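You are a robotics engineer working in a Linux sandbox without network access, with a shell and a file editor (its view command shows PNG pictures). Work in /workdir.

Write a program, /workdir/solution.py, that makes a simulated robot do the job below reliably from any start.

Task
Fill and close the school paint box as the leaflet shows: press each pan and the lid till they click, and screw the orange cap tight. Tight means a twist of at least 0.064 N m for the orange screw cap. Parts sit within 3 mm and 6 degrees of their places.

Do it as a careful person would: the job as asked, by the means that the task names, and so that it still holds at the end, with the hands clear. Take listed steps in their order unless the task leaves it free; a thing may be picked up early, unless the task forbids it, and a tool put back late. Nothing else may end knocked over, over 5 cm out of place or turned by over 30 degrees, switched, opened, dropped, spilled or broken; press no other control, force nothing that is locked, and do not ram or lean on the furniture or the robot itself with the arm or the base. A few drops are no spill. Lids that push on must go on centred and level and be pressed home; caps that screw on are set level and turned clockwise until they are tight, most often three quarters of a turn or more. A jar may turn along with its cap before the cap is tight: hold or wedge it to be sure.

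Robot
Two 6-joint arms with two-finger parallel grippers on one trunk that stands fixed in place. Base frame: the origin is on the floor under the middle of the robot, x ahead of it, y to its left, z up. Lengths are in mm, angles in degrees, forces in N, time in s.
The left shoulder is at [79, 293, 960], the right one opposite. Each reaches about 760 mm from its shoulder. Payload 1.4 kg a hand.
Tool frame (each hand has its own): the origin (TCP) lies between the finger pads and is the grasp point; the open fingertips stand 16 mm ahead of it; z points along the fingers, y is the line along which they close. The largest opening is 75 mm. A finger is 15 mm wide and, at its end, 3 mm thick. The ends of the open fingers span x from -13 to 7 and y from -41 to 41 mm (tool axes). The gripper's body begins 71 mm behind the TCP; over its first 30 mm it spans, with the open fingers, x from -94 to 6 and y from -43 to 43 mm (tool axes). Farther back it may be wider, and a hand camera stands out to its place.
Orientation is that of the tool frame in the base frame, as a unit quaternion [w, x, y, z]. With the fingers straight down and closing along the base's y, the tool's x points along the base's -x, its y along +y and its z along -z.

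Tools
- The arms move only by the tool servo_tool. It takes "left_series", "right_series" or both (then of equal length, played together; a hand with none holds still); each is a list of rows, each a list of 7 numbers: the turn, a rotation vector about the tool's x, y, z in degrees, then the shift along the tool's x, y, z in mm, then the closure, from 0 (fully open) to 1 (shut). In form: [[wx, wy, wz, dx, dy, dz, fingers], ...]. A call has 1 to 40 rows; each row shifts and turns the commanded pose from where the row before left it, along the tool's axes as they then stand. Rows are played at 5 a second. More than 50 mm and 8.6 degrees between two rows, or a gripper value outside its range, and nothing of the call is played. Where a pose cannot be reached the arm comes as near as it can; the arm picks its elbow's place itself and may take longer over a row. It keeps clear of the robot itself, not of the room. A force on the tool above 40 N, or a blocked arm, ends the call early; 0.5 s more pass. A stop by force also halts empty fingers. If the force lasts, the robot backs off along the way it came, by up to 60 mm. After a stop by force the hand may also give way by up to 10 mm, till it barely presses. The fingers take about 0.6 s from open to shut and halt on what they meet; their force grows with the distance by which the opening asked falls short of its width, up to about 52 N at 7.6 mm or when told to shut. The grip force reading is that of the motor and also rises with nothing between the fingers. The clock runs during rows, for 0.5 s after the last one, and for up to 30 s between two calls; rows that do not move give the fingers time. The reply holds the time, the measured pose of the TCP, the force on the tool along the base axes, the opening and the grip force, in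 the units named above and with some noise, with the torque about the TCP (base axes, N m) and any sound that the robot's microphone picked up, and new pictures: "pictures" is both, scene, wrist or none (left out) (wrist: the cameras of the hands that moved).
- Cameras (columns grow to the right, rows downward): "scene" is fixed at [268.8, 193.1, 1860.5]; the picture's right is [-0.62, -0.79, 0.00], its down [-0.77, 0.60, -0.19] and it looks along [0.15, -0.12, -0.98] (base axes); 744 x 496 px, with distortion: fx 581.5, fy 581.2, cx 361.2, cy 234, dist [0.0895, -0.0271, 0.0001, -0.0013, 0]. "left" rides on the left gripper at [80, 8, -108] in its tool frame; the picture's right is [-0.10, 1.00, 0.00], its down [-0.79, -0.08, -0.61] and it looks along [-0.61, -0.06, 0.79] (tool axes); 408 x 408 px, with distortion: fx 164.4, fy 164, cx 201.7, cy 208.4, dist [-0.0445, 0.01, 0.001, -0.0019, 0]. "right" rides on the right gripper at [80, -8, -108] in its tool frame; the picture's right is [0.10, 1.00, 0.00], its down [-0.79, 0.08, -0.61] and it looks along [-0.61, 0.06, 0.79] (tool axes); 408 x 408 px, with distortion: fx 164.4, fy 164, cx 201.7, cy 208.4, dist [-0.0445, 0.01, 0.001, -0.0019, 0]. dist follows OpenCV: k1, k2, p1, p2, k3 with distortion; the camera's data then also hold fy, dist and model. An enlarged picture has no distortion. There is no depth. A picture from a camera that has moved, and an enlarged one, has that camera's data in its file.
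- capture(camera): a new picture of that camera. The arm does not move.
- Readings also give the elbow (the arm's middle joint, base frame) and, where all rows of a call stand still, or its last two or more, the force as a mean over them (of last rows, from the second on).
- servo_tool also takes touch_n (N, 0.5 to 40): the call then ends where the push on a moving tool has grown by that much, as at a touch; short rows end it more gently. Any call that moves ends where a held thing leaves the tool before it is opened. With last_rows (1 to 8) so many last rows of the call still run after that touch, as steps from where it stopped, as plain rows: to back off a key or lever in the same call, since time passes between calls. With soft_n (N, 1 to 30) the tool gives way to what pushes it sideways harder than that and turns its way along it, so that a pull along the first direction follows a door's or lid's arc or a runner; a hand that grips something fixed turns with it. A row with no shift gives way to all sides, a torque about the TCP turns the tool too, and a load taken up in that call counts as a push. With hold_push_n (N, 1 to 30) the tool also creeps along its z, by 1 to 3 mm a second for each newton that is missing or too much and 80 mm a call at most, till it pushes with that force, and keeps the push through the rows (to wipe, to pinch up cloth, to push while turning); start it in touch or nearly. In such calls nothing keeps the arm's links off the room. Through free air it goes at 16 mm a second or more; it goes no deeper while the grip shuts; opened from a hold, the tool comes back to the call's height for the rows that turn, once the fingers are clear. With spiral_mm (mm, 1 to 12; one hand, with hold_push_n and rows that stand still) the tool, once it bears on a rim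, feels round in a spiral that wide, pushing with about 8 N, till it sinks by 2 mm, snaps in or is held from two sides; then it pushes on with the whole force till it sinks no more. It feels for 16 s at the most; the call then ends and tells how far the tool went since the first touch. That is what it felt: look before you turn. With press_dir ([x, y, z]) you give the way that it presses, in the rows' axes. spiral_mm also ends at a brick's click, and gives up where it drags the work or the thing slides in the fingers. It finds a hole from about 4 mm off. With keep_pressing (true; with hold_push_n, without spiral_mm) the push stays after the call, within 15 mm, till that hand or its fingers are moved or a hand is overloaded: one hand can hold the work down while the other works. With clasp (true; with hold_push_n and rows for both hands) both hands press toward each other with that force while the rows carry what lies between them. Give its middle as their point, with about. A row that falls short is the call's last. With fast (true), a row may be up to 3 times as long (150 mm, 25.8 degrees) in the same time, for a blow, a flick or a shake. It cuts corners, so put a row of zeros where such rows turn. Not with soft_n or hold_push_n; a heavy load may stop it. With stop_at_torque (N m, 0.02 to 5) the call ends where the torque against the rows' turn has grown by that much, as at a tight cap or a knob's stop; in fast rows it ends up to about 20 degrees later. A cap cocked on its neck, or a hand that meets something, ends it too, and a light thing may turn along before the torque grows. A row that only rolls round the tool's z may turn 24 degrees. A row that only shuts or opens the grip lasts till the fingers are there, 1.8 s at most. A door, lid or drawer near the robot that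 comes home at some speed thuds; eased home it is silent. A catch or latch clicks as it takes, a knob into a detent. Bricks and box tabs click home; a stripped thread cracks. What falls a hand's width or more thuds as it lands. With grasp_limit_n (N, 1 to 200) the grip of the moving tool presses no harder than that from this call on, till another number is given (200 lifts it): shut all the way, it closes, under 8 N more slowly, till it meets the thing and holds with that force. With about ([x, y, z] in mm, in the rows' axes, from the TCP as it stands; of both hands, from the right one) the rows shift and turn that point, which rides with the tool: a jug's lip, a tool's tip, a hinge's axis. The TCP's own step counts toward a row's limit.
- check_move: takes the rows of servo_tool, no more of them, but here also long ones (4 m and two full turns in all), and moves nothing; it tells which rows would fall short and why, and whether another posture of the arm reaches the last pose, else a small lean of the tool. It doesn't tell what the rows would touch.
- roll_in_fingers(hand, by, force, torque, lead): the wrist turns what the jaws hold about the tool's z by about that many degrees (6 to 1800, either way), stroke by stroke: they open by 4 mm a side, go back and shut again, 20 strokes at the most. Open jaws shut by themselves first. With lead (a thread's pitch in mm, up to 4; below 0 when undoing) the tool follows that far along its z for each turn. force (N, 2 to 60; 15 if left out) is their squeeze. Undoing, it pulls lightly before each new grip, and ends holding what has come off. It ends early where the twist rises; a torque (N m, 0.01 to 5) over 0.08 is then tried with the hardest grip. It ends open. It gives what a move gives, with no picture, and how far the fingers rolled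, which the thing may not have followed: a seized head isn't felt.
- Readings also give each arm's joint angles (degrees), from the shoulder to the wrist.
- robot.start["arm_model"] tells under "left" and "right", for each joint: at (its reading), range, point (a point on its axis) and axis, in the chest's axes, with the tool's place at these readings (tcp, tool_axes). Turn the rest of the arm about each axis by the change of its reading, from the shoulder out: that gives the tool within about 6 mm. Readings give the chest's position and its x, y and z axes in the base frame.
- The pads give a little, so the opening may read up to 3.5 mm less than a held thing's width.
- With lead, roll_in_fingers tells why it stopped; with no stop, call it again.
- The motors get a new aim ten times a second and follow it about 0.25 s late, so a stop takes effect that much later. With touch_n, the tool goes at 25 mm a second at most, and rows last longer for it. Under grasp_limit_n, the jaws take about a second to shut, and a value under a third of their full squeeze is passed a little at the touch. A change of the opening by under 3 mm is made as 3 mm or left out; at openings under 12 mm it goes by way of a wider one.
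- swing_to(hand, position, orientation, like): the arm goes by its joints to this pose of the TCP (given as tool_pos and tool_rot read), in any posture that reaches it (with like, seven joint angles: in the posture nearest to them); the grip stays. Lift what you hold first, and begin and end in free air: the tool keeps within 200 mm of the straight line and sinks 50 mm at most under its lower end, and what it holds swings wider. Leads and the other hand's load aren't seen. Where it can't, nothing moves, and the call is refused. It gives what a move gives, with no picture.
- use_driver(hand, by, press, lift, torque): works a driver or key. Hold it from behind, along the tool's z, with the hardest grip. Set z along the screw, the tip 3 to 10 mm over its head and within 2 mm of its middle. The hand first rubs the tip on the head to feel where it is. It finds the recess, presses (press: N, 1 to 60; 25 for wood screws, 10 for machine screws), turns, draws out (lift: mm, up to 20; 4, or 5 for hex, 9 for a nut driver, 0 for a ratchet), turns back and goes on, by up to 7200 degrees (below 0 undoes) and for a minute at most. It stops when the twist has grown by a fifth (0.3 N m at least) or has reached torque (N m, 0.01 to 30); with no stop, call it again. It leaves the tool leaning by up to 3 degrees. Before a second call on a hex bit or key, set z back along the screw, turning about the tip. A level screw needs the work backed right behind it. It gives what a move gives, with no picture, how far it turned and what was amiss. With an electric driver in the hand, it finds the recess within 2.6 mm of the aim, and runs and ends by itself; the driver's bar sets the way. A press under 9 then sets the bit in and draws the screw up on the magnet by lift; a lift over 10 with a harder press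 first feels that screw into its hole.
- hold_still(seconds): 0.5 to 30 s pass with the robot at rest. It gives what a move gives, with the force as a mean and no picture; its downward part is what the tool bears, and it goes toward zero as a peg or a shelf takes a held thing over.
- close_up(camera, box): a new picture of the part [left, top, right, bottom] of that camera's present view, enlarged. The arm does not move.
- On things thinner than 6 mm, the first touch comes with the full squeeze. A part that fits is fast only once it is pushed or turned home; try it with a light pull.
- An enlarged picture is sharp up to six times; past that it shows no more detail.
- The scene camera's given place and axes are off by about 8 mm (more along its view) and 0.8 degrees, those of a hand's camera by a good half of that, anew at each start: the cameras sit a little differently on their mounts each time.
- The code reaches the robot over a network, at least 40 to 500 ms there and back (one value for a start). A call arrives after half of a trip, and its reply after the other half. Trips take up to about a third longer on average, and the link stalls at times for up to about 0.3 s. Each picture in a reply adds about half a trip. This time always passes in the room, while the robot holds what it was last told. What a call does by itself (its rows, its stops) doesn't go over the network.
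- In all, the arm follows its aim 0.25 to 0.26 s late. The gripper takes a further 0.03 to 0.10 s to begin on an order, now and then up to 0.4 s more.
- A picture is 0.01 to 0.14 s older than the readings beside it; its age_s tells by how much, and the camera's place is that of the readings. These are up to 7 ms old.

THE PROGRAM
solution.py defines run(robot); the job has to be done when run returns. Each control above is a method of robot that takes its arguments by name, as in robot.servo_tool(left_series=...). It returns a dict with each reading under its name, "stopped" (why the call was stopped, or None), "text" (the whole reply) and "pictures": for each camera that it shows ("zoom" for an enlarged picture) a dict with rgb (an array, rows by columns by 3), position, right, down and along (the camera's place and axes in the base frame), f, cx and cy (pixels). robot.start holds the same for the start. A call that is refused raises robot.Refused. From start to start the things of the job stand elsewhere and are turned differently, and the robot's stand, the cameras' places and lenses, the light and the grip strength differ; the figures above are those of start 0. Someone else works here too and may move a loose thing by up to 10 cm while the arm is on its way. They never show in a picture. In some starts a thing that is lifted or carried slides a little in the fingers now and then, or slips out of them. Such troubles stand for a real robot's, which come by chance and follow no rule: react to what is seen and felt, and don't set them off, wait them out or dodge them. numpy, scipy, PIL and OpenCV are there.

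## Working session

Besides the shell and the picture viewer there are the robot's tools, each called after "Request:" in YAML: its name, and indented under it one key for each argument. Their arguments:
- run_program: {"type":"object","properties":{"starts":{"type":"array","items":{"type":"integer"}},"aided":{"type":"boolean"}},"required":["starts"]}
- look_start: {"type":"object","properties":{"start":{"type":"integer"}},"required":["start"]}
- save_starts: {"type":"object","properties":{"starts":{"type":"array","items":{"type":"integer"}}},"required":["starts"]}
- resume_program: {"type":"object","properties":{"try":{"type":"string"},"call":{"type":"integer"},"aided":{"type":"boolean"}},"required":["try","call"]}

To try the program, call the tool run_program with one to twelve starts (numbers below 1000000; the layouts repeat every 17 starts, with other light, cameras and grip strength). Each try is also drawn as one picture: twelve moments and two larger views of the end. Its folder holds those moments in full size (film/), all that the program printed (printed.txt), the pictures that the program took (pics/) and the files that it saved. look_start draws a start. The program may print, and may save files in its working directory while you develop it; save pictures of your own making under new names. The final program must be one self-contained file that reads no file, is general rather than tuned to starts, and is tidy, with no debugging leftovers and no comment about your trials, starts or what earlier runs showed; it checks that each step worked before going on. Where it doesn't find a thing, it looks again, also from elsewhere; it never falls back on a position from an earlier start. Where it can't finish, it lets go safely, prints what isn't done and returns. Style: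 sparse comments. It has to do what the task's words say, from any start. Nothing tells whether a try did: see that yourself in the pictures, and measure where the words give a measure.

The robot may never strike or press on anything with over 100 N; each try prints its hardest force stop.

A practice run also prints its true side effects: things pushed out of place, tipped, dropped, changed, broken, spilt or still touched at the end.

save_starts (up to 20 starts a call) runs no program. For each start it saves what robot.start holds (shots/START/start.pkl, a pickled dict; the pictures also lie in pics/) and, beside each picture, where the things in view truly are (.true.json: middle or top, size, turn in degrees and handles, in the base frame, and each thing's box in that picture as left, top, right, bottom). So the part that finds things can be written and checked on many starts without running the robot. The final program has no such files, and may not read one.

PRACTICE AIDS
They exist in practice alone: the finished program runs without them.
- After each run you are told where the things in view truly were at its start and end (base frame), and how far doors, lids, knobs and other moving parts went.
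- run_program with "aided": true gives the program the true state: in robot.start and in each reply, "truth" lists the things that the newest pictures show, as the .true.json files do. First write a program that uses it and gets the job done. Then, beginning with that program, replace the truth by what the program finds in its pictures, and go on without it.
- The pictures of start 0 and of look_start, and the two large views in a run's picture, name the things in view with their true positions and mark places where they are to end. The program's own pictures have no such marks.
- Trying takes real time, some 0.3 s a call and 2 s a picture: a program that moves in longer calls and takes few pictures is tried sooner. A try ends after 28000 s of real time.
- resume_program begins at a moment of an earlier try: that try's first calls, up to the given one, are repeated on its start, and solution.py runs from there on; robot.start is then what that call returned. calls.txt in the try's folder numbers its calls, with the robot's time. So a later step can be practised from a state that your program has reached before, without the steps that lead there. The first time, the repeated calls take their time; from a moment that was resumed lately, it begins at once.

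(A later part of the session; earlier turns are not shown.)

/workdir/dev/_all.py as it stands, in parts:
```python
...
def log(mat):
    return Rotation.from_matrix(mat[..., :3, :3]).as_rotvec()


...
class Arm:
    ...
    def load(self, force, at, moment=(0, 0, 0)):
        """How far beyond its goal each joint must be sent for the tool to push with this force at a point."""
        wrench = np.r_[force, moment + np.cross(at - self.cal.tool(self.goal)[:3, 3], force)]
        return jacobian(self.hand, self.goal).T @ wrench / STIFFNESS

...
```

```bash
cd /workdir && cat dev/p3.py; echo ----; cat dev/t2.py; echo ----; cat dev/t3.py; echo; tail -60 runs/027_start67/trace.txt
```

```text
from lib import *
np.set_printoptions(precision=1,suppress=True,linewidth=220)
cv2.setNumThreads(1)
SH={s.shape.name:s.shape for s in STEPS}
class FakeArm(Arm):
    def __init__(s,hand,box,seat,values): s.hand=hand; s.cal=Calibration(hand,box,seat); s.cal.values=values
def tilt(T): return round(np.arccos(-T[2,2])/DEG)
def setup(run):
    d=load(f'runs/{run}/parts.pkl'); arms=[FakeArm(h,*c) for h,c in zip(HANDS,d['cal'])]
    b=Bench.__new__(Bench); b.arms=arms; b.parts=[]; b.fixed=furniture(arms[0].cal.box)
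    for n,T,paints in d['parts']: p=Part(SH[n],T); p.paints=paints; b.parts.append(p)
    return b
if __name__=='__main__':
  b=setup(sys.argv[1])
  for s in STEPS:
    p=b.part_for(s)
    if s.name.startswith(sys.argv[2]): break
    p.pose,p.home=s.goal,True
  sh=p.shape; plan=Plan(b.arms,b.terrain(p),sh,s.goal); G=plan.grasps; ter=plan.roomy
  print(p.pose,b.arms[0].cal.box[:3,3],[a.cal.values[6:12]/DEG for a in b.arms])
  print('finish',np.isfinite(plan.finish).sum(1),'onward',np.isfinite(plan.onward).sum(1),len(plan.spots))
  tools=((p.pose@pose(sh.turns))[:,None]@G.tools).reshape(-1,4,4); w=np.tile(G.widths,len(sh.turns)); on=np.tile(np.minimum(plan.finish,plan.onward),len(sh.turns))
  for j,a in enumerate(b.arms):
    m=a.room(tools)[1]; ok=(m>-12)&(tools[:,2,2]<-.4); R={}
    for k in np.where(ok)[0]:
        hp=np.r_[hand_points(w[k]),hand_points(w[k]+7)]; pts=apply(tools[k],hp); c=pts[:,2]-ter.at(pts); key=(tilt(tools[k]),round(np.arctan2(-tools[k][0,1],tools[k][1,1])/DEG))
        if key not in R or min(c.min(),m[k])>min(R[key][:2]): R[key]=(round(c.min(),1),round(m[k]),hp[c.argmin()].round().tolist(),pts[c.argmin()].round().tolist(),round(on[j,k],1),(a.room(tools[k])[0]/DEG).round())
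    for k,r in sorted(R.items(),key=lambda x:-min(x[1][:2]))[:6]: print(a.hand,k,*r)
----
from lib import *
np.set_printoptions(precision=2,suppress=True)
for run in sys.argv[1:]:
    d=load(f'runs/{run}/parts.pkl'); pans=[(T,p) for n,T,p in d['parts'] if n=='pan']
    names=list(PAINTS); costs=np.array([[norm(np.median(p,0)-PAINTS[n])**2 if p else 0 for T,p in pans] for n in names]); r,c=linear_sum_assignment(costs)
    print(run,' '.join(f"{names[i]}{len(pans[j][1])}:{np.sqrt(costs[i,j]):.2f}" for i,j in zip(r,c)))
----
import re,glob
for f in sorted(glob.glob('runs/027*/trace.txt')):
    out=[];ev=''
    for l in open(f):
        if '!!' in l and 'press' in l: ev=('S' if 'snap' in l else '')+('B' if 'blocked' in l else '')+('p' if 'poke' in l else '')
        if 'pressed clicks' in l:
            F=[float(x) for x in re.search(r'clicks \d+ \[(.*?)\]',l).group(1).split()]; out.append(f'{ev or "-"}{F[2]:.0f}'); ev=''
    print(f[9:17],' '.join(out))

[1390|394]    box l True 0.92 301 [ 0.8  0.5  0.4  0.  -0.   0.2]
[1394|395]    slid? 0.71 46 [-0.1 -0.1  0.2  0.1  0.3 -0.3]
[1394|395]    hold offset 0.72 45 3 [-0.  -0.1  0.   0.2  0.6 -0.2] open 28.6
[1394|396]    box l True 0.92 210 [-0.1 -0.4 -0.4  0.1  0.   0. ]
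[1394|396]   offset line_up [-0.2  1.8 -1.4  0.5 -0.5 -0.3] F [-0.1  0.   0.1]
[1398|397]    slid? 0.79 47 [-0.3 -0.   0.9  0.1 -5.1 -0.1]
[1398|397]    hold offset 0.69 45 4 [ 0.  -0.   0.   0.1  0.2 -0. ] open 28.6
[1398|398]    box l True 0.91 201 [0.2 0.1 0.2 0.1 0.1 0. ]
[1398|398]   offset line_up [ 0.2 -1.2  3.2  0.2 -0.2  0. ] F [ 0.3 -0.7  0.1]
[1402|399]    slid? 0.67 46 [-0.1 -0.   0.1  0.1 -0.2 -0.1]
[1402|399]    hold offset 0.73 45 4 [ 0.  0. -0.  0.  0. -0.] open 28.6
[1402|400]    box l True 0.92 203 [-0.4 -0.4  0.1  0.   0.1 -0. ]
[1402|400]   offset line_up [-0.5 -0.7 -1.   0.3 -0.   0. ] F [ 1.5 -0.9  1. ]
[1406|401]    slid? 0.67 46 [-0.1 -0.   0.1  0.1 -0.3 -0.1]
[1406|401]    hold offset 0.68 45 4 [ 0.   0.   0.   0.  -0.2 -0. ] open 28.6
[1406|402]    box l True 0.91 200 [-0.5 -0.7 -0.1  0.   0.  -0.1]
[1406|402]   offset line_up [-1.6 -1.4 -0.9  0.   0.4 -0. ] F [ 0.1  0.2 -0.1]
[1412|403]    slid? 0.84 33 [ 0.1 -0.1  0.4  0.  -6.2 -0. ]
[1412|403]    hold offset 0.84 33 1 [ 0.1 -0.1  0.4  0.  -6.6 -0. ] open 28.6
[1412|404]    box l True 0.93 207 [-0.  -0.2 -0.2  0.1  0.1 -0. ]
[1412|404]   offset feel_in [ 0.2 -0.6 -1.6  0.1  6.8 -0. ] F [0.3 1.3 2.4]
[1412|404]   let_go 46.0 [0.3 1.3 2.4] [ 6.  6. -1.] at [-11.1 -87.2  31.5] yaw -1 w 28.6
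[1421|405]    box l True 0.89 251 [ 0.   0.2  0.8  0.   0.  -0. ]
[1421|406]    seat dabber 1 0.99 36 [ 0.5  0.8  0.5  0.  -0.1 -0.6]
[1421|406]  inserted dabber True [0. 0. 0. 0. 0. 0.]
[1425|407]    box l True 0.93 335 [0.  0.3 0.2 0.1 0.1 0. ]
[1425|408]    seat brush 1 0.97 94 [ 0.5 -0.2  0.5 -0.4 -0.   0.1]
[1434|409]    box r True 0.85 264 [ 0.7 -1.   0.5  0.  -0.1  0. ]
[1434|410]    seat eraser 1 0.98 28 [ 0.5 -0.5 -0.2  0.1  0.1 -0.1]
[1436|411]    box r True 0.86 331 [ 1.4 -1.5  0.2 -0.1 -0.1 -0. ]
[1436|412]    seat dabber 1 0.99 29 [ 0.1  0.8  0.4 -0.1 -0.  -0.5]
[1436|412] ===== lid cpu 111
[1436|412] plan left at [ 41.7 281.5  19.4] w 60.0 tilt 7 cost 0.1 g [-1.8  0.  38.1] askew 0 margin 24
[1444|413]    track find<take 0.74 267 [ 1.   1.7 -0.7  0.1  0.1  0.2] open 75.1
[1450|414]    track find<take 0.71 261 [ 0.5  1.  -0.3  0.1 -0.1  0.1] open 75.1
[1456|415]    track find<take 0.72 258 [ 0.3 -0.2 -0.3 -0.1 -0.1 -0.2] open 75.1
[1462|416]    track find<take 0.7 261 [-0.1 -0.3 -0.4  0.2  0.1  0.1] open 75.1
[1465|417]    slid? 0.77 247 [-0.   0.1  0.  -0.5  0.2 -0. ]
[1465|417]    hold take 0.77 247 1 [-0.   0.1 -0.  -0.5  0.3 -0. ] open 59.5
[1465|417]  taken 59.5 paint []
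[1465|417]  bring insert [ 0.   0.  54.3] tilt 8 up [0. 0. 1.]
[1469|418]    slid? 0.64 247 [ 1.7 -0.  -0.3 -0.2 -0.5 -0.2]
[1469|418]    hold bring 0.65 247 2 [-0.   0.   0.1 -0.1 -0.1  0. ] open 59.5
[1469|419]    box l True 0.78 511 [0.8 0.3 0.6 0.4 0.2 0.2]
[1473|420]    slid? 0.69 248 [ 1.4 -0.  -0.1 -0.  -0.2 -0.1]
[1473|420]    hold offset 0.67 229 3 [-0.  0.  0.  0.  0. -0.] open 59.5
[1473|421]    box l True 0.79 501 [-0.   0.1 -0.4 -0.1  0.  -0.1]
[1473|421]   offset line_up [ 0.6  0.1  5.   0.  -0.   0.2] F [-0.5  0.  -1.8]
[1477|422]    slid? 0.71 249 [ 1.8 -0.1 -0.2 -0.  -0.4  0.1]
[1477|422]    hold offset 0.64 247 4 [-0.  0.  0.  0.  0. -0.] open 59.5
[1477|423]    box l True 0.81 515 [ 0.1  0.2  0.2 -0.  -0.   0. ]
[1477|423]   offset line_up [ 0.6  0.2  0.  -0.1 -0.3 -0.1] F [-0.3  0.1 -1.8]
[1481|424]    slid? 0.68 249 [ 1.5 -0.1 -0.2  0.  -0.4  0.1]
[1481|424]    hold offset 0.65 240 4 [-0.1 -0.   0.   0.  -0.  -0. ] open 59.5
[1481|425]    box l True 0.8 502 [-0.3 -0.2  0.  -0.1  0.  -0.1]
[1481|425]   offset feel_in [ 0.2  0.3  0.5 -0.1 -0.2 -0.2] F [-0.6 -0.1  0.5]
[1490|425]   !! left ['follow', 'press', 'insert'] ['heard: snap']
[1490|425]   pressed clicks 10 [-1.6  0.8 20.9] [-28. -19.  -1.]
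[1490|425]   let_go 70.0 [-1.6  0.8 20.9] [-28. -19.  -1.] at [-1.7 -0.4 60.6] yaw 0 w 59.5
[1497|425]  inserted lid True [0. 0. 0. 0. 0. 0.]
```

```bash
cd /workdir && for r in 65 67; do echo == $r; awk '/===== cap/,/===== brush/' runs/027_start$r/trace.txt | grep -v 'box [lr] \|hold \|slid' | sed -n '/stroke/,$p' | cut -c1-150; done; python - <<'E'
import pickle,cv2
L=pickle.load(open('runs/027_start67/log.pkl','rb')); print(len(L),cv2.imdecode(L[50]['jpg'],1).shape,sum(len(l['jpg']) for l in L)>>20)
E
```

```text
== 65
[1701|376]  stroke right 14 45 [-2.1 -7.9 13.1]
[1706|378]    seat cap 1 0.97 50 [-0.4  0.4  1.9 -0.8  0.3  0. ]
[1723|378]   let_go 40.7 [-2.  -1.7  2.2] [ 2. -7.  4.] at [ 30.6 -83.8  38.7] yaw -22 w 30.7
[1730|380]    seat cap 1 0.87 45 [-0.1  0.4  2.1 -1.4  0.5  0. ]
[1744|380]   let_go 40.7 [-1.4 -0.1  3.2] [ 9. -3.  0.] at [ 30.1 -83.6  41.1] yaw -22 w 30.9
[1751|382]    seat cap 1 0.79 50 [-0.1  0.3  1.3 -1.2  0.6  0. ]
[1766|382]   let_go 40.7 [-1.7 -1.   3.1] [ 3. -6.  3.] at [ 30.9 -83.8  41.1] yaw -22 w 30.8
[1772|384]    seat cap 1 0.79 46 [-0.3  0.4  0.8 -1.4  0.5  0. ]
[1788|384]   let_go 40.7 [-0.7 -1.6  1.6] [ 3. -8.  4.] at [ 28.7 -83.7  38.8] yaw -22 w 30.3
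[1795|386]    seat cap 1 0.78 48 [ 0.   0.1  0.2 -1.1  0.7  0. ]
[1810|386]   let_go 40.7 [-2.  -1.8  2.6] [ 5. -4.  5.] at [ 31.  -84.1  40. ] yaw -22 w 29.8
[1817|388]    seat cap 1 0.84 50 [ 0.2  0.2 -0.4 -1.4  0.4 -0. ]
[1832|388] **   !! right ['tighten', 'fit_in', 'carry_out'] ['stops so far: 3', 'stopped in row 9 (right hand): the torque grew by the amount asked; t
[1832|388]   let_go 40.7 [-3.3 -2.3  1.5] [6. 9. 5.] at [ 30.9 -87.2  39.8] yaw 13 w 30.1
[1838|390]    seat cap 1 0.19 45 [ 0.5 -0.1  0.6  0.2 -0.2  0. ]
[1838|390] ** SETBACK cap the cap is not on its neck fit_in carry_out run
[1841|390]  look_again cap [ 39.2 -87.8  28.1]
[1856|396]    seat cap 3 0.01 146 [ 0.  -0.1  0.2 -0.  -0.  -0. ]
[1856|396]    track views_of<look_in_box 0.06 54 [-6.4 -4.5 -6.2  2.9 -1.3 -0.1] open 75.0
[1856|396]    track views_of<look_in_box 0.08 59 [-3.6 -5.  -2.7  1.1 -3.   0.1] open 75.0
[1856|396]    track views_of<look_in_box 0.1 54 [-6.  -4.7 -5.4  3.5 -0.9 -0.1] open 75.0
[1856|396]    track views_of<look_in_box 0.1 55 [-4.1  2.7 -4.2 -2.7 -1.   0.1] open 75.0
[1856|396]    track views_of<look_in_box 0.15 53 [ 1.4  3.9 -0.3 -1.   5.3 -0.1] open 75.0
[1856|396]    track views_of<look_in_box 0.17 64 [ 7.4 -0.8 11.1 -2.1 -2.8  0.1] open 75.0
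[1856|396]    track views_of<look_in_box 0.04 51 [ 1.6 -5.7 -2.6 -0.3 -0.1 -0. ] open 75.0
[1856|396]    track views_of<look_in_box 0.04 49 [ 0.1 -5.8 -2.8 -0.3 -0.1 -0. ] open 75.0
[1856|396]    track views_of<look_in_box 0.04 46 [-1.4 -5.7 -3.  -0.4  0.1 -0. ] open 75.0
[1856|396]   in_box False [ 39.2 -87.8  28.1] [  0.   0. 100.]
[1867|400]   identify [ 39.2 -87.8  18. ] None
[1867|400]  scan 1 ['cap']
[1882|406]   identify [  6.1 -87.   20. ] ('cap', 0.94, array([ -1.9, -88.1,  32.5]), 11)
[1882|406] plan right at [ -1.9 -88.1  32.5] w 31.7 tilt 41 cost 2.3 g [ 0.   5.8 15. ] askew 0 margin 50
[1887|408]    track find<take 0.9 64 [ 0.1 -1.5 -0.  -0.6  0.6 -0.8] open 57.2
[1892|409]    track find<take 0.88 64 [-0.3 -0.2 -0.4 -0.2  0.2 -0.2] open 45.2
[1896|410]    track find<take 0.89 64 [ 1.2  0.2 -0.5  0.   0.3 -0. ] open 45.2
[1900|411]  taken 31.0 paint []
[1900|411]  bring insert [ 39. -88.  58.] tilt 31 up [0. 0. 1.]
[1908|415]   offset line_up [ 1.1 -1.2 -0.8  0.1  0.  -0.2] F [ 0.3 -0.6 -0.5]
[1912|417]   offset line_up [ 1.3  0.4 -0.4  0.2 -0.  -0. ] F [-0.8 -0.5  1. ]
[1917|419]   offset line_up [0.1 0.9 1.  0.2 0.2 0. ] F [ 1.1 -0.2  0.4]
[1921|421]   offset line_up [0.5 0.7 0.8 0.  0.1 0.5] F [-0.6  0.4  0.9]
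[1929|423]   offset feel_in [-4.  -1.  -5.9 -0.4  1.   0.1] F [1.8 0.4 0.3]
[1934|425]   offset feel_in [ 3.   1.9 -5.8  0.  -0.7  0.1] F [0.8 0.3 3.3]
[1940|427]   offset feel_in [-3.1 -1.1 -5.9 -0.1 -0.7 -0.2] F [-2.7 -1.2  1.1]
[1946|429]   offset feel_in [ 3.   1.6 -5.9  0.4 -1.5 -0. ] F [2. 1. 4.]
[1951|431]   offset feel_in [-2.7 -1.2 -5.9  0.  -0.7 -0. ] F [0.7 0.2 2.3]
[1957|433]   offset feel_in [ 3.   1.1 -5.9  0.4 -1.8  0.1] F [ 1.7 -0.2  3. ]
[1962|435]   offset feel_in [-1.  -1.3 -5.9  0.  -1.1  0.2] F [0.9 0.7 1.7]
[1969|438]   offset line_up [-0.6 -2.7 -2.9 -0.4 -0.2 -0.3] F [-1.1 -0.5  0.3]
[1974|440]   offset line_up [ 1.8 -1.   2.7 -0.1 -0.3 -0.1] F [-1.   0.  -0.1]
[1979|442]   offset line_up [ 1.7 -1.   0.6 -0.1 -0.4 -0.1] F [-1.2  0.2  0.2]
[1983|444]   offset line_up [ 0.2 -0.7  0.8  0.   0.1 -0.2] F [-1.4  0.3  1.1]
[1991|446]   offset feel_in [-2.8 -1.7 -6.2 -0.3  0.7  0.1] F [0.8 0.4 2. ]
[1996|448]   offset feel_in [-1.7 -0.9 -5.9 -0.3  0.4  0.1] F [ 0.8 -0.3  1.4]
[2001|450]   offset feel_in [-0.7 -0.3 -5.8 -0.1 -0.3  0. ] F [ 0.4 -0.1  2.4]
[2007|452]   offset feel_in [ 3.   1.6 -5.8  0.4 -1.3  0. ] F [0.2 0.3 2.2]
[2012|454]   offset feel_in [-3.7 -0.9 -5.8  0.1 -0.8  0. ] F [0.4 0.9 1.8]
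[2018|456]   offset feel_in [ 2.8  1.9 -5.8  0.5 -1.6  0. ] F [-2.3 -0.5  3.4]
[2024|458]   offset feel_in [-3.4 -1.  -5.8  0.1 -0.7  0. ] F [1.6 1.  1.6]
[2031|461]   offset line_up [-4.   0.3 -4.5 -0.   0.6 -0. ] F [-0.4  0.8 -0.6]
[2036|463]   offset line_up [-0.9  1.7  1.1  0.2  0.1  0. ] F [0.6 0.  0.4]
[2040|465]   offset line_up [-0.4  1.6  1.2  0.1  0.1  0.1] F [ 0.8 -0.8 -0.1]
[2045|467]   offset line_up [ 0.6  0.2 -1.7 -0.1 -0.3  0. ] F [-1.3 -0.6 -1. ]
[2053|469]   offset feel_in [-4.3 -1.9 -5.8 -0.5  0.9  0. ] F [-1.8 -0.5  1.5]
[2058|471]   offset feel_in [-2.1 -2.3 -5.8 -0.4  0.2 -0. ] F [-0.2 -0.7  1.4]
[2064|473]   offset feel_in [-0.3 -1.5 -5.8 -0.3 -0.2 -0.1] F [ 0.3 -0.4  2.6]
[2069|475]   offset feel_in [-1.2 -1.7 -5.8 -0.1 -0.6 -0.1] F [-0.5  0.   2.4]
[2075|477]   offset feel_in [-1.2 -1.8 -5.7 -0.2 -0.5 -0.1] F [0.8 1.  2.6]
[2080|479]   offset feel_in [ 2.1  0.  -5.8  0.1 -1.1 -0.1] F [1.5 1.2 3.9]
[2086|481]   offset feel_in [-4.4 -2.2 -5.8 -0.3 -0.7  0.2] F [-5.2 -2.9  2.1]
[2090|482] **  inserted cap False [-41.2  -1.5   1.9  -0.5 -10.  -18.4]
[2090|482]  bring put_down [ -84.  -152.    33.9] tilt 21 up [0.  0.3 1. ]
[2097|483]   let_go 47.7 [1.7 0.9 5. ] [0. 7. 3.] at [ -84.  -148.9   39.9] yaw 30 w 31.0
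[2104|483]  look_again cap [ -80.5 -146.9    9.9]
[2113|485]   identify [ -80.5 -146.9    6. ] ('cap', 0.97, array([ -84.7, -150.8,   23.1]), 1)
[2113|485] plan right at [ -84.7 -150.8   23.1] w 31.7 tilt 31 cost 2.1 g [ 0.   5.8 15. ] askew 0 margin 56
[2118|486]    track find<take 0.94 63 [ 0.4  0.3  0.7 -1.1  0.6  0. ] open 49.2
[2124|487]    track find<take 0.93 64 [-0.5 -1.5  0.4 -0.5  0.2  0. ] open 45.5
[2127|488]    track find<take 0.92 64 [-0.5 -0.1  0.3 -0.1  0.   0. ] open 45.5
[2132|489]  taken 30.7 paint []
[2132|489]  bring insert [ 39. -88.  58.] tilt 30 up [0. 0. 1.]
[2139|493]   offset line_up [-0.2 -2.8 -2.1  0.2  0.1  0. ] F [1.  0.2 0. ]
[2144|495]   offset line_up [ 2.3 -1.6  3.7  0.4 -0.5  0.1] F [0.2 0.8 0.2]
[2148|497]   offset line_up [ 2.2 -0.5  3.1  0.2 -0.1  0.2] F [-5.8 -3.1 -0.6]
[2153|499]   offset line_up [-1.7 -1.6 -5.  -0.2  0.3 -0.2] F [4.5 2.7 0.3]
[2160|501]   offset feel_in [-2.6 -1.7 -5.8 -0.4  0.7 -0.2] F [0.8 0.9 1.1]
[2166|503]   offset feel_in [ 3.3  1.  -5.8  0.1 -0.7  0. ] F [0.8 0.7 2.9]
[2171|505]   offset feel_in [-4.3 -0.7 -5.8  0.1 -0.4  0. ] F [7.7 4.  2.1]
[2176|507]   offset feel_in [ 3.3  2.5 -5.7  0.6 -1.4  0.1] F [-1.8 -0.5  2.6]
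[2182|509]   offset feel_in [-3.5  0.3 -5.8  0.3 -0.7  0.1] F [1.4 0.4 1.7]
[2187|511]   offset feel_in [-2.2  0.7 -5.8  0.3 -0.5  0.2] F [4.4 1.3 3.5]
[2193|513]   offset feel_in [ 3.2  2.7 -5.7  0.6 -1.5  0.2] F [1.8 2.1 3.1]
[2200|516]   offset line_up [ 2.5  1.4 -0.6 -0.2 -0.3 -0.2] F [1.4 1.  0. ]
[2204|518]   offset line_up [-0.8  1.  -4.5 -0.1  0.3 -0.1] F [0.2 0.3 0.4]
[2209|520]   offset line_up [-0.1  1.3  2.1 -0.1  0.1 -0. ] F [ 1.1 -0.3  0.2]
[2213|522]   offset line_up [-0.5  0.9 -2.4 -0.  -0.1 -0. ] F [-1.3 -0.1  0.2]
[2221|524]   offset feel_in [-4.7 -1.5 -5.8 -0.5  0.9 -0.1] F [-1.6  0.3  1.5]
[2226|526]   offset feel_in [-2.1 -0.8 -5.7 -0.2  0.3 -0.1] F [-0.2 -0.1  2. ]
[2231|528]   offset feel_in [ 3.   0.4 -5.6  0.3 -1.4  0.3] F [-4.  -1.2  4.5]
[2237|530]   offset feel_in [-3.  -1.8 -5.7  0.3 -0.4 -0.1] F [-0.4 -0.1  3. ]
[2242|532]   offset feel_in [-1.4 -1.  -5.6  0.4 -0.6 -0.2] F [ 0.6 -0.2  1.6]
[2248|534]   offset feel_in [ 2.7  0.7 -5.7  0.6 -1.2 -0.2] F [ 0.  -0.8  1.5]
[2253|536]   offset feel_in [-3.1 -1.1 -5.6  0.4 -0.4 -0. ] F [1.5 0.9 2.5]
[2260|539]   offset line_up [ 1.   4.   3.6  0.  -0.4  0.3] F [-0.2 -0.7  0.1]
[2265|541]   offset line_up [-1.8  2.5 -0.6 -0.1  0.   0.3] F [ 0.3  0.5 -0.1]
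[2270|543]   offset line_up [-0.1  1.7  1.9 -0.1 -0.2  0.3] F [0.1 0.4 0.3]
[2274|545]   offset line_up [-1.3 -0.1 -1.   0.1  0.1 -0.2] F [ 0.1  0.  -0.2]
[2281|547]   offset feel_in [-4.2 -2.1 -5.7 -0.4  1.2 -0.2] F [ 1.4 -0.4  1.6]
[2287|549]   offset feel_in [-3.7 -2.2 -5.6 -0.4  0.4  0.2] F [2.2 0.5 2.5]
[2292|551]   offset feel_in [ 1.9  0.3 -5.6  0.4 -0.5 -0.1] F [5.6 1.6 1.5]
[2298|553]   offset feel_in [-0.3 -0.6 -5.7  0.7 -0.9 -0.1] F [ 0.  -0.1  2.1]
[2303|555]   offset feel_in [-0.8 -0.9 -5.7  0.6 -0.8 -0.1] F [-0.6 -0.5  0.8]
[2308|557]   offset feel_in [-1.1 -0.6 -5.7  0.4 -0.4 -0.1] F [1.  0.9 3.2]
[2314|559]   offset feel_in [-3.2 -1.4 -5.7  0.3 -0.4  0. ] F [3.1 2.  2.1]
[2317|560] **  inserted cap False [-123.6  -62.5   -6.6   -0.7    0.7   32.2]
[2317|560]  bring put_down [-126.  -26.   32.] tilt 28 up [0.  0.1 1. ]
[2325|561]   let_go 47.7 [-1.2 -1.1  4.3] [-5.  8.  0.] at [-119.6  -31.4   38.7] yaw 45 w 30.7
[2332|561] plan right at [-115.1  -26.9    8. ] w 31.7 tilt 23 cost 2.0 g [ 0.   5.7 15. ] askew 0 margin 52
[2334|562]    track find<take 0.22 64 [ 9.7  3.6  2.2  0.4 -0.4 -0. ] open 45.8
[2334|563]    track find<take 0.19 64 [-0.5 -0.7 -0.3  0.  -0.  -0. ] open 45.8
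[2334|563] ** SETBACK cap the part is not where it was take transfer fit_in
[2337|563]  look_again cap [-115.1  -26.9    8. ]
[2344|565]   identify [-115.1  -26.9    6. ] ('cap', 0.98, array([-113.3,  -32.4,   22.5]), 0)
[2344|565] plan right at [-113.3  -32.4   22.5] w 31.7 tilt 30 cost 2.6 g [ 0.   5.8 15. ] askew 0 margin 44
[2349|566]    track find<take 0.91 63 [ 0.1  0.   1.5  0.2 -0.1 -0. ] open 44.8
[2356|567]    track find<take 0.88 64 [-2.   0.3  1.5  0.   0.1 -0. ] open 44.8
[2359|568]    track find<take 0.9 64 [-1.9  0.1  0.9 -0.   0.1  0. ] open 44.8
[2364|569]    track find<take 0.89 64 [-1.  -0.3  1.3  0.  -0.  -0. ] open 44.8
[2369|570]  taken 30.4 paint []
[2369|570]  bring insert [ 39. -88.  58.] tilt 30 up [0. 0. 1.]
[2377|574]   offset line_up [-5.7  4.1 -1.3  0.4  0.   0.4] F [1.1 1.5 0.9]
[2381|576]   offset line_up [-1.8  3.9  1.1  0.1 -0.1  0.2] F [ 1.4 -0.4  1.2]
[2385|578]   offset line_up [ 1.3  1.3  3.8  0.2 -0.3 -0.1] F [2.2 0.6 0.1]
[2390|580]   offset line_up [-0.   0.  -1.2  0.1 -0.1 -0.2] F [ 0.7  0.4 -0.2]
[2394|582]   offset feel_in [-3.8 -1.7 -5.4 -0.3  0.9 -0.2] F [1.7 0.9 1.3]
[2400|584]   offset feel_in [ 1.   0.1 -5.3 -0.1  0.1 -0.1] F [3.4 0.6 2.4]
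[2405|586]   offset feel_in [-0.2  0.2 -5.3  0.3 -0.4  0. ] F [0.9 1.  1.6]
[2410|588]   offset feel_in [-0.5  0.2 -5.1  0.5 -1.1  0. ] F [5.  2.2 2.8]
[2416|590]   offset feel_in [-0.6  0.3 -5.2  0.6 -1.4  0.1] F [1.8 0.3 2.9]
[2421|592]   offset feel_in [-0.7  0.3 -5.1  0.8 -1.6  0.1] F [2.  1.2 2.7]
[2427|594]   offset feel_in [-0.7  0.3 -5.1  0.8 -1.7  0.1] F [2.7 1.  2.1]
[2434|597]   offset line_up [ 1.2 -1.3  0.8 -0.3 -0.1 -0.2] F [2.3 0.4 0.3]
[2438|599]   offset line_up [-0.1 -1.9 -4.3 -0.4 -0.1 -0.2] F [-2.8 -0.6 -0.7]
[2443|601]   offset line_up [ 0.5 -0.2  0.7  0.  -0.1  0. ] F [ 1.6  0.3 -0.1]
[2447|603]   offset feel_in [-3.4 -2.  -5.4 -0.4  0.9 -0. ] F [-1.8 -0.1  0.6]
[2453|605]   offset feel_in [-2.2 -1.1 -5.5 -0.4  0.8 -0. ] F [-1.2 -0.1  1.1]
[2458|607]   offset feel_in [-0.6 -0.7 -5.6 -0.2  0.5 -0.1] F [-0.2  0.   1.3]
[2464|609]   offset feel_in [-0.9  0.6 -5.3  0.1  0.2 -0.1] F [-1.1 -0.2  2.1]
[2469|611]   offset feel_in [-1.   0.5 -5.2  0.5 -0.7 -0.1] F [-0.8 -0.7  1.4]
[2474|613]   offset feel_in [-1.3  0.2 -5.   0.7 -1.  -0.1] F [-6.1 -3.1  3.6]
[2480|615]   offset feel_in [-1.4  0.3 -4.9  1.  -1.7  0.2] F [1.  0.7 2.1]
[2487|618]   offset line_up [ 0.9  3.9  0.7  0.2 -0.1  0.5] F [1.1 0.5 0. ]
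[2491|620]   offset line_up [-1.7  2.7 -1.2  0.3 -0.1  0.3] F [ 0.5 -0.2  0.4]
[2496|622]   offset line_up [-0.   1.1  0.3  0.  -0.4  0. ] F [-0.9 -0.3  0.4]
[2500|624]   offset line_up [ 0.6  1.2  3.9 -0.1 -0.1  0. ] F [2.7 0.7 0.3]
[2508|626]   offset feel_in [-3.4 -1.2 -5.4 -0.6  0.8 -0. ] F [-0.7 -0.9  0.9]
[2513|628]   offset feel_in [-1.2 -1.5 -5.3 -0.5  0.7 -0. ] F [-5.5 -1.8  3.2]
[2518|630]   offset feel_in [ 1.5 -0.5 -5.3 -0.3  0.5 -0.1] F [-0.3  0.1  2.6]
[2524|632]   offset feel_in [-1.1 -0.3 -5.1  0.3 -0.4 -0.1] F [-0.4  0.   1.8]
[2529|634]   offset feel_in [-1.5 -0.4 -5.1  0.5 -1.  -0.1] F [1.2 0.  2.6]
[2535|636]   offset feel_in [-0.9  0.1 -5.   0.5 -1.1 -0.1] F [0.8 0.1 2.2]
[2540|638]   offset feel_in [-1.6 -0.1 -4.8  0.8 -1.5 -0.1] F [ 0.5 -0.5  2.3]
[2544|639] **  inserted cap False [-150.8   54.4   -6.2   -0.2    0.6  -44.8]
[2544|639]  bring put_down [ -84.  -152.    33.9] tilt 25 up [-0.   0.3  1. ]
[2551|640]   let_go 47.7 [-1.8 -1.   5. ] [-1.  9.  1.] at [ -69.8 -164.8   37.4] yaw 15 w 30.4
[2558|640]  look_again cap [ -64.9 -163.7    9.9]
[2566|642]   identify [ -64.9 -163.7    6. ] ('cap', 0.97, array([ -60.6, -177.8,   22.7]), 1)
[2566|642] plan right at [ -60.6 -177.8   22.7] w 31.7 tilt 31 cost 2.6 g [ 0.   5.8 15. ] askew 0 margin 34
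[2573|643]    track find<take 0.94 63 [ 0.5  0.4 -0.2  0.5  0.4  0. ] open 48.2
[2580|644]    track find<take 0.91 64 [-0.1 -0.7  1.   0.4  0.3  0. ] open 45.2
[2583|645]    track find<take 0.94 64 [-0.8 -0.1  0.6  0.1  0.1  0. ] open 45.2
[2588|646]  taken 30.9 paint []
[2588|646]  bring insert [ 39. -88.  58.] tilt 30 up [0. 0. 1.]
[2597|650]   offset line_up [-11.5  12.8   3.5   0.3  -0.3   0.2] F [1.9 1.  0. ]
[2602|652]   offset line_up [-3.8  6.3  3.4 -0.  -0.5 -0. ] F [2.7 1.8 0.3]
[2606|654]   offset line_up [-0.1  0.  -1.8  0.1 -0.1  0.1] F [-2.4 -1.2 -0.5]
[2610|656]   offset feel_in [-0.2 -0.2 -0.3  0.1 -0.   0.1] F [-2.2 -1.5 -0.5]
[2610|656]   let_go 41.7 [-2.2 -1.5 -0.5] [ 1. -1.  3.] at [ 32.9 -91.2  43.3] yaw 30 w 30.9
[2619|658]    seat cap 1 0.98 50 [ 0.6 -0.7 -1.8 -0.7  0.6 -0. ]
[2619|658]  inserted cap True [0. 0. 0. 0. 0. 0.]
[2619|658]  stroke right 14 45 [-2.1 -7.9 13.1]
[2623|660]    seat cap 1 0.97 50 [ 1.  -0.1 -0.8 -1.   0.3 -0. ]
[2636|660] **   !! right ['tighten', 'fit_in', 'carry_out'] ['stops so far: 3', 'stopped in row 2 (right hand): the torque grew by the amount asked; t
[2636|660]   let_go 40.7 [4.4 0.4 2.3] [ 0.  3. -4.] at [ 37.1 -97.7  41.4] yaw 74 w 30.7
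[2640|662]    seat cap 1 0.68 50 [-0.1  0.3 -0.4 -1.3  0.7  0. ]
[2654|662] **   !! right ['tighten', 'fit_in', 'carry_out'] ['stops so far: 3', 'stopped in row 7 (right hand): the torque grew by the amount asked; t
[2654|662]   let_go 40.7 [-0.6 -0.5  0.4] [ 2. -3.  0.] at [ 32.  -91.9  40.4] yaw 30 w 30.7
[2659|664]    seat cap 1 0.82 50 [ 0.   0.3 -0.5 -1.6  0.5 -0. ]
[2662|664] ===== brush cpu 150
== 67
[1088|330]  stroke left 17 30 [-5.3 -2.2 15. ]
[1091|332]    seat cap 1 0.98 50 [ 0.9  0.2  2.2 -0.4  0.7  0. ]
[1105|332]   let_go 40.7 [ 0.4 -0.1  9. ] [7. 0. 2.] at [ 41.1 -87.9  50.9] yaw -97 w 0.0
[1111|334]    seat cap 1 0.93 42 [ 0.4 -1.   1.9  0.3  0.2 -0. ]
[1123|334]   let_go 40.7 [2.6 0.3 3.6] [-2.  0.  3.] at [ 38.3 -83.2  46.6] yaw -97 w 30.6
[1129|336]    seat cap 1 0.46 47 [ 0.   0.1  0.1 -0.1 -0.5 -0. ]
[1129|336] ** SETBACK cap the cap is not on its neck fit_in carry_out run
[1131|336]  look_again cap [ 39.4 -89.   30.4]
[1147|342]    seat cap 3 0.91 134 [-0.9  0.2 -1.1  0.1  1.  -0. ]
[1147|342]   in_box True [ 38.6 -88.8  29.3] [ -1.7   0.2 100. ]
[1147|342]  stroke left 17 30 [-5.3 -2.2 15. ]
[1156|344]    seat cap 1 0.97 50 [ 0.3 -0.4  0.7 -0.2  0.4 -0. ]
[1172|344]   let_go 40.7 [-2.3  1.3  6.9] [ 2. -3.  2.] at [ 40.6 -87.5  49.3] yaw -97 w 0.0
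[1179|346]    seat cap 1 0.93 43 [ 0.2 -0.8  0.7  0.4  0.3 -0. ]
[1193|346]   let_go 40.7 [-1.5  1.6  1.6] [5. 0. 4.] at [ 38.8 -80.6  41.8] yaw -97 w 30.6
[1200|348]    seat cap 1 0.94 43 [ 0.4 -0.8  0.2 -0.2  0.7 -0. ]
[1216|348]   let_go 40.7 [-3.7  0.8  2.8] [8. 5. 2.] at [ 37.9 -80.7  44.4] yaw -97 w 29.9
[1223|350]    seat cap 1 0.94 43 [ 0.1 -0.6 -0.7 -0.3  0.6 -0. ]
[1235|350]   !! left ['tighten', 'fit_in', 'carry_out'] ['stopped in row 9 (left hand): the torque grew by the amount asked; the commanded pose is now
[1235|350]   let_go 40.7 [ 0.6 -0.3  0. ] [-2. -4.  3.] at [ 32.5 -81.6  42.4] yaw -36 w 30.3
[1240|352]    seat cap 1 0.94 50 [ 0.1  0.1 -0.6 -0.5  0.9  0. ]
[1248|352]   !! left ['tighten', 'fit_in', 'carry_out'] ['stopped in row 2 (left hand): the torque grew by the amount asked; the commanded pose is now
[1248|352]   let_go 40.7 [-3.5  4.3  0.4] [ -2.   7. -11.] at [ 35.2 -89.   41.5] yaw 20 w 30.6
[1252|354]    seat cap 1 0.95 50 [ 0.2  0.  -0.7 -0.5  0.8  0. ]
[1255|354] ===== brush cpu 102
426 (408, 408, 3) 14
```

```bash
cd /workdir && awk '/===== purple/,0' runs/027_start62/trace.txt | grep -v 'box [lr] \|hold \|slid' | cut -c1-190 | head -50; grep -h 'heard' runs/0*/trace.txt | grep -o "heard[^']*" | sort | uniq -c
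```

```text
[712|183] ===== purple pan cpu 40
[712|183] plan right at [ -70.  -211.5    8.5] w 22.0 tilt 0 cost 12.9 g [ 0.  -0.  13.4] askew 0 margin 17
[722|184]    track find<take 0.93 84 [-0.  -0.7  0.5 -0.1  0.  -0.1] open 36.0
[726|185]    track find<take 0.89 84 [ 0.4 -1.2  0.2 -0.3  0.1 -0.1] open 36.0
[729|186]    track find<take 0.95 76 [-0.4  0.8 -0.2 -0.3  0.1  0.2] open 36.0
[732|187]  taken 21.0 paint [38. 22. 57.]
[732|187]  bring put_down [-129.  -203.    33.5] tilt 8 up [0.  0.1 1. ]
[737|188]   let_go 38.0 [0.4 0.5 2.9] [5. 8. 0.] at [-129.8 -201.4   21.8] yaw 119 w 21.0
[742|188]  look_again pan [-129.5 -202.     9.5]
[747|190]   identify [-129.5 -202.     6. ] ('pan', 0.91, array([-128.1, -203.5,    8.5]), 0)
[747|190] plan left at [-128.1 -203.5    8.5] w 22.0 tilt 45 cost 8.7 g [ 0.   8.1 14.5] askew 0 margin 47
[757|191]    track find<take 0.96 76 [-0.2 -0.2  0.2  0.2  0.2 -0.3] open 35.8
[761|192]    track find<take 0.8 76 [ 0.6 -0.3  0.3 -0.3  0.3  0.3] open 35.8
[763|193]    track find<take 0.68 76 [ 0.  -0.2 -0.1 -0.2 -0.1  0.1] open 35.8
[765|194]    track find<take 0.7 76 [ 0.2 -0.9 -0.  -0.  -0.   0.1] open 35.8
[768|195]  taken 20.8 paint [45. 29. 64.]
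[768|195]  bring insert [ 42.  -44.   40.5] tilt 45 up [0. 0. 1.]
[774|199]   offset line_up [ 0.9  1.6 -1.1  0.1 -0.2  0.3] F [ 1.8 -0.7 -0.8]
[777|201]   offset line_up [-0.2 -0.4  0.3 -0.  -0.  -0.2] F [-1.2 -0.7  0.3]
[780|203]   offset feel_in [-2.5  0.2 -0.9  0.2  0.4 -0.2] F [-1.2  0.1  0.5]
[784|203] **   !! left ['follow', 'press', 'insert'] ['stops so far: 4', 'stopped in row 4 (left hand): the arm was blocked; the commanded pose is now the measured one']
[784|203]   pressed clicks 5 [ 2.2 -0.6  1. ] [ 5. -2.  3.]
[784|203]   let_go 25.5 [ 2.2 -0.6  1. ] [ 5. -2.  3.] at [ 37.8 -44.5  28.3] yaw 0 w 20.8
[790|203]  inserted purple pan True [0. 0. 0. 0. 0. 0.]
[790|203] **  poke purple pan
[800|204] **   !! left ['follow', 'press', 'poke'] ['stops so far: 5', 'stopped in row 4 (left hand): the arm was blocked (hand on something outside); the commanded pose is now the m']
[800|204]   pressed clicks 5 [ 4.5 -1.3  0.1] [-4. -4.  1.]
[802|204] ** SETBACK purple pan the part does not click fit_in carry_out run
[804|204]  look_again pan [ 42.  -44.   12.5]
[814|210]    seat pan 3 0.78 115 [-0.4  0.1  1.2 -0.5  0.5 -0.4]
[814|210]    track views_of<look_in_box 0.5 64 [ 6.3 -2.3  4.9 -2.8 -4.1  0.7] open 74.8
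[814|210]    track views_of<look_in_box 0.55 69 [ 2.8  0.4  7.6 -2.6 -2.1  0.4] open 74.8
[814|210]    track views_of<look_in_box 0.65 69 [ 4.5 -0.9  5.5 -0.3 -1.5  0.6] open 74.8
[814|210]    track views_of<look_in_box 0.94 65 [ 0.4  0.1  0.8 -0.1 -0.1 -0.5] open 74.8
[814|210]    track views_of<look_in_box 0.94 65 [ 0.4  0.1  0.8 -0.1 -0.1 -0.5] open 74.8
[814|210]    track views_of<look_in_box 0.94 65 [ 0.4  0.1  0.8 -0.1 -0.1 -0.5] open 74.8
[814|210]    track views_of<look_in_box 0.77 59 [-0.2 -0.9 -0.8 -2.   0.3 -0.6] open 74.8
[814|210]    track views_of<look_in_box 0.77 59 [-0.2 -0.9 -0.7 -2.1  0.4 -0.6] open 74.8
[814|210]    track views_of<look_in_box 0.77 59 [-0.2 -0.9 -0.7 -2.   0.3 -0.6] open 74.8
[814|210]   in_box True [ 41.7 -43.9  13.6] [ -0.6   0.5 100. ]
      1 heard: pop
    199 heard: snap
```

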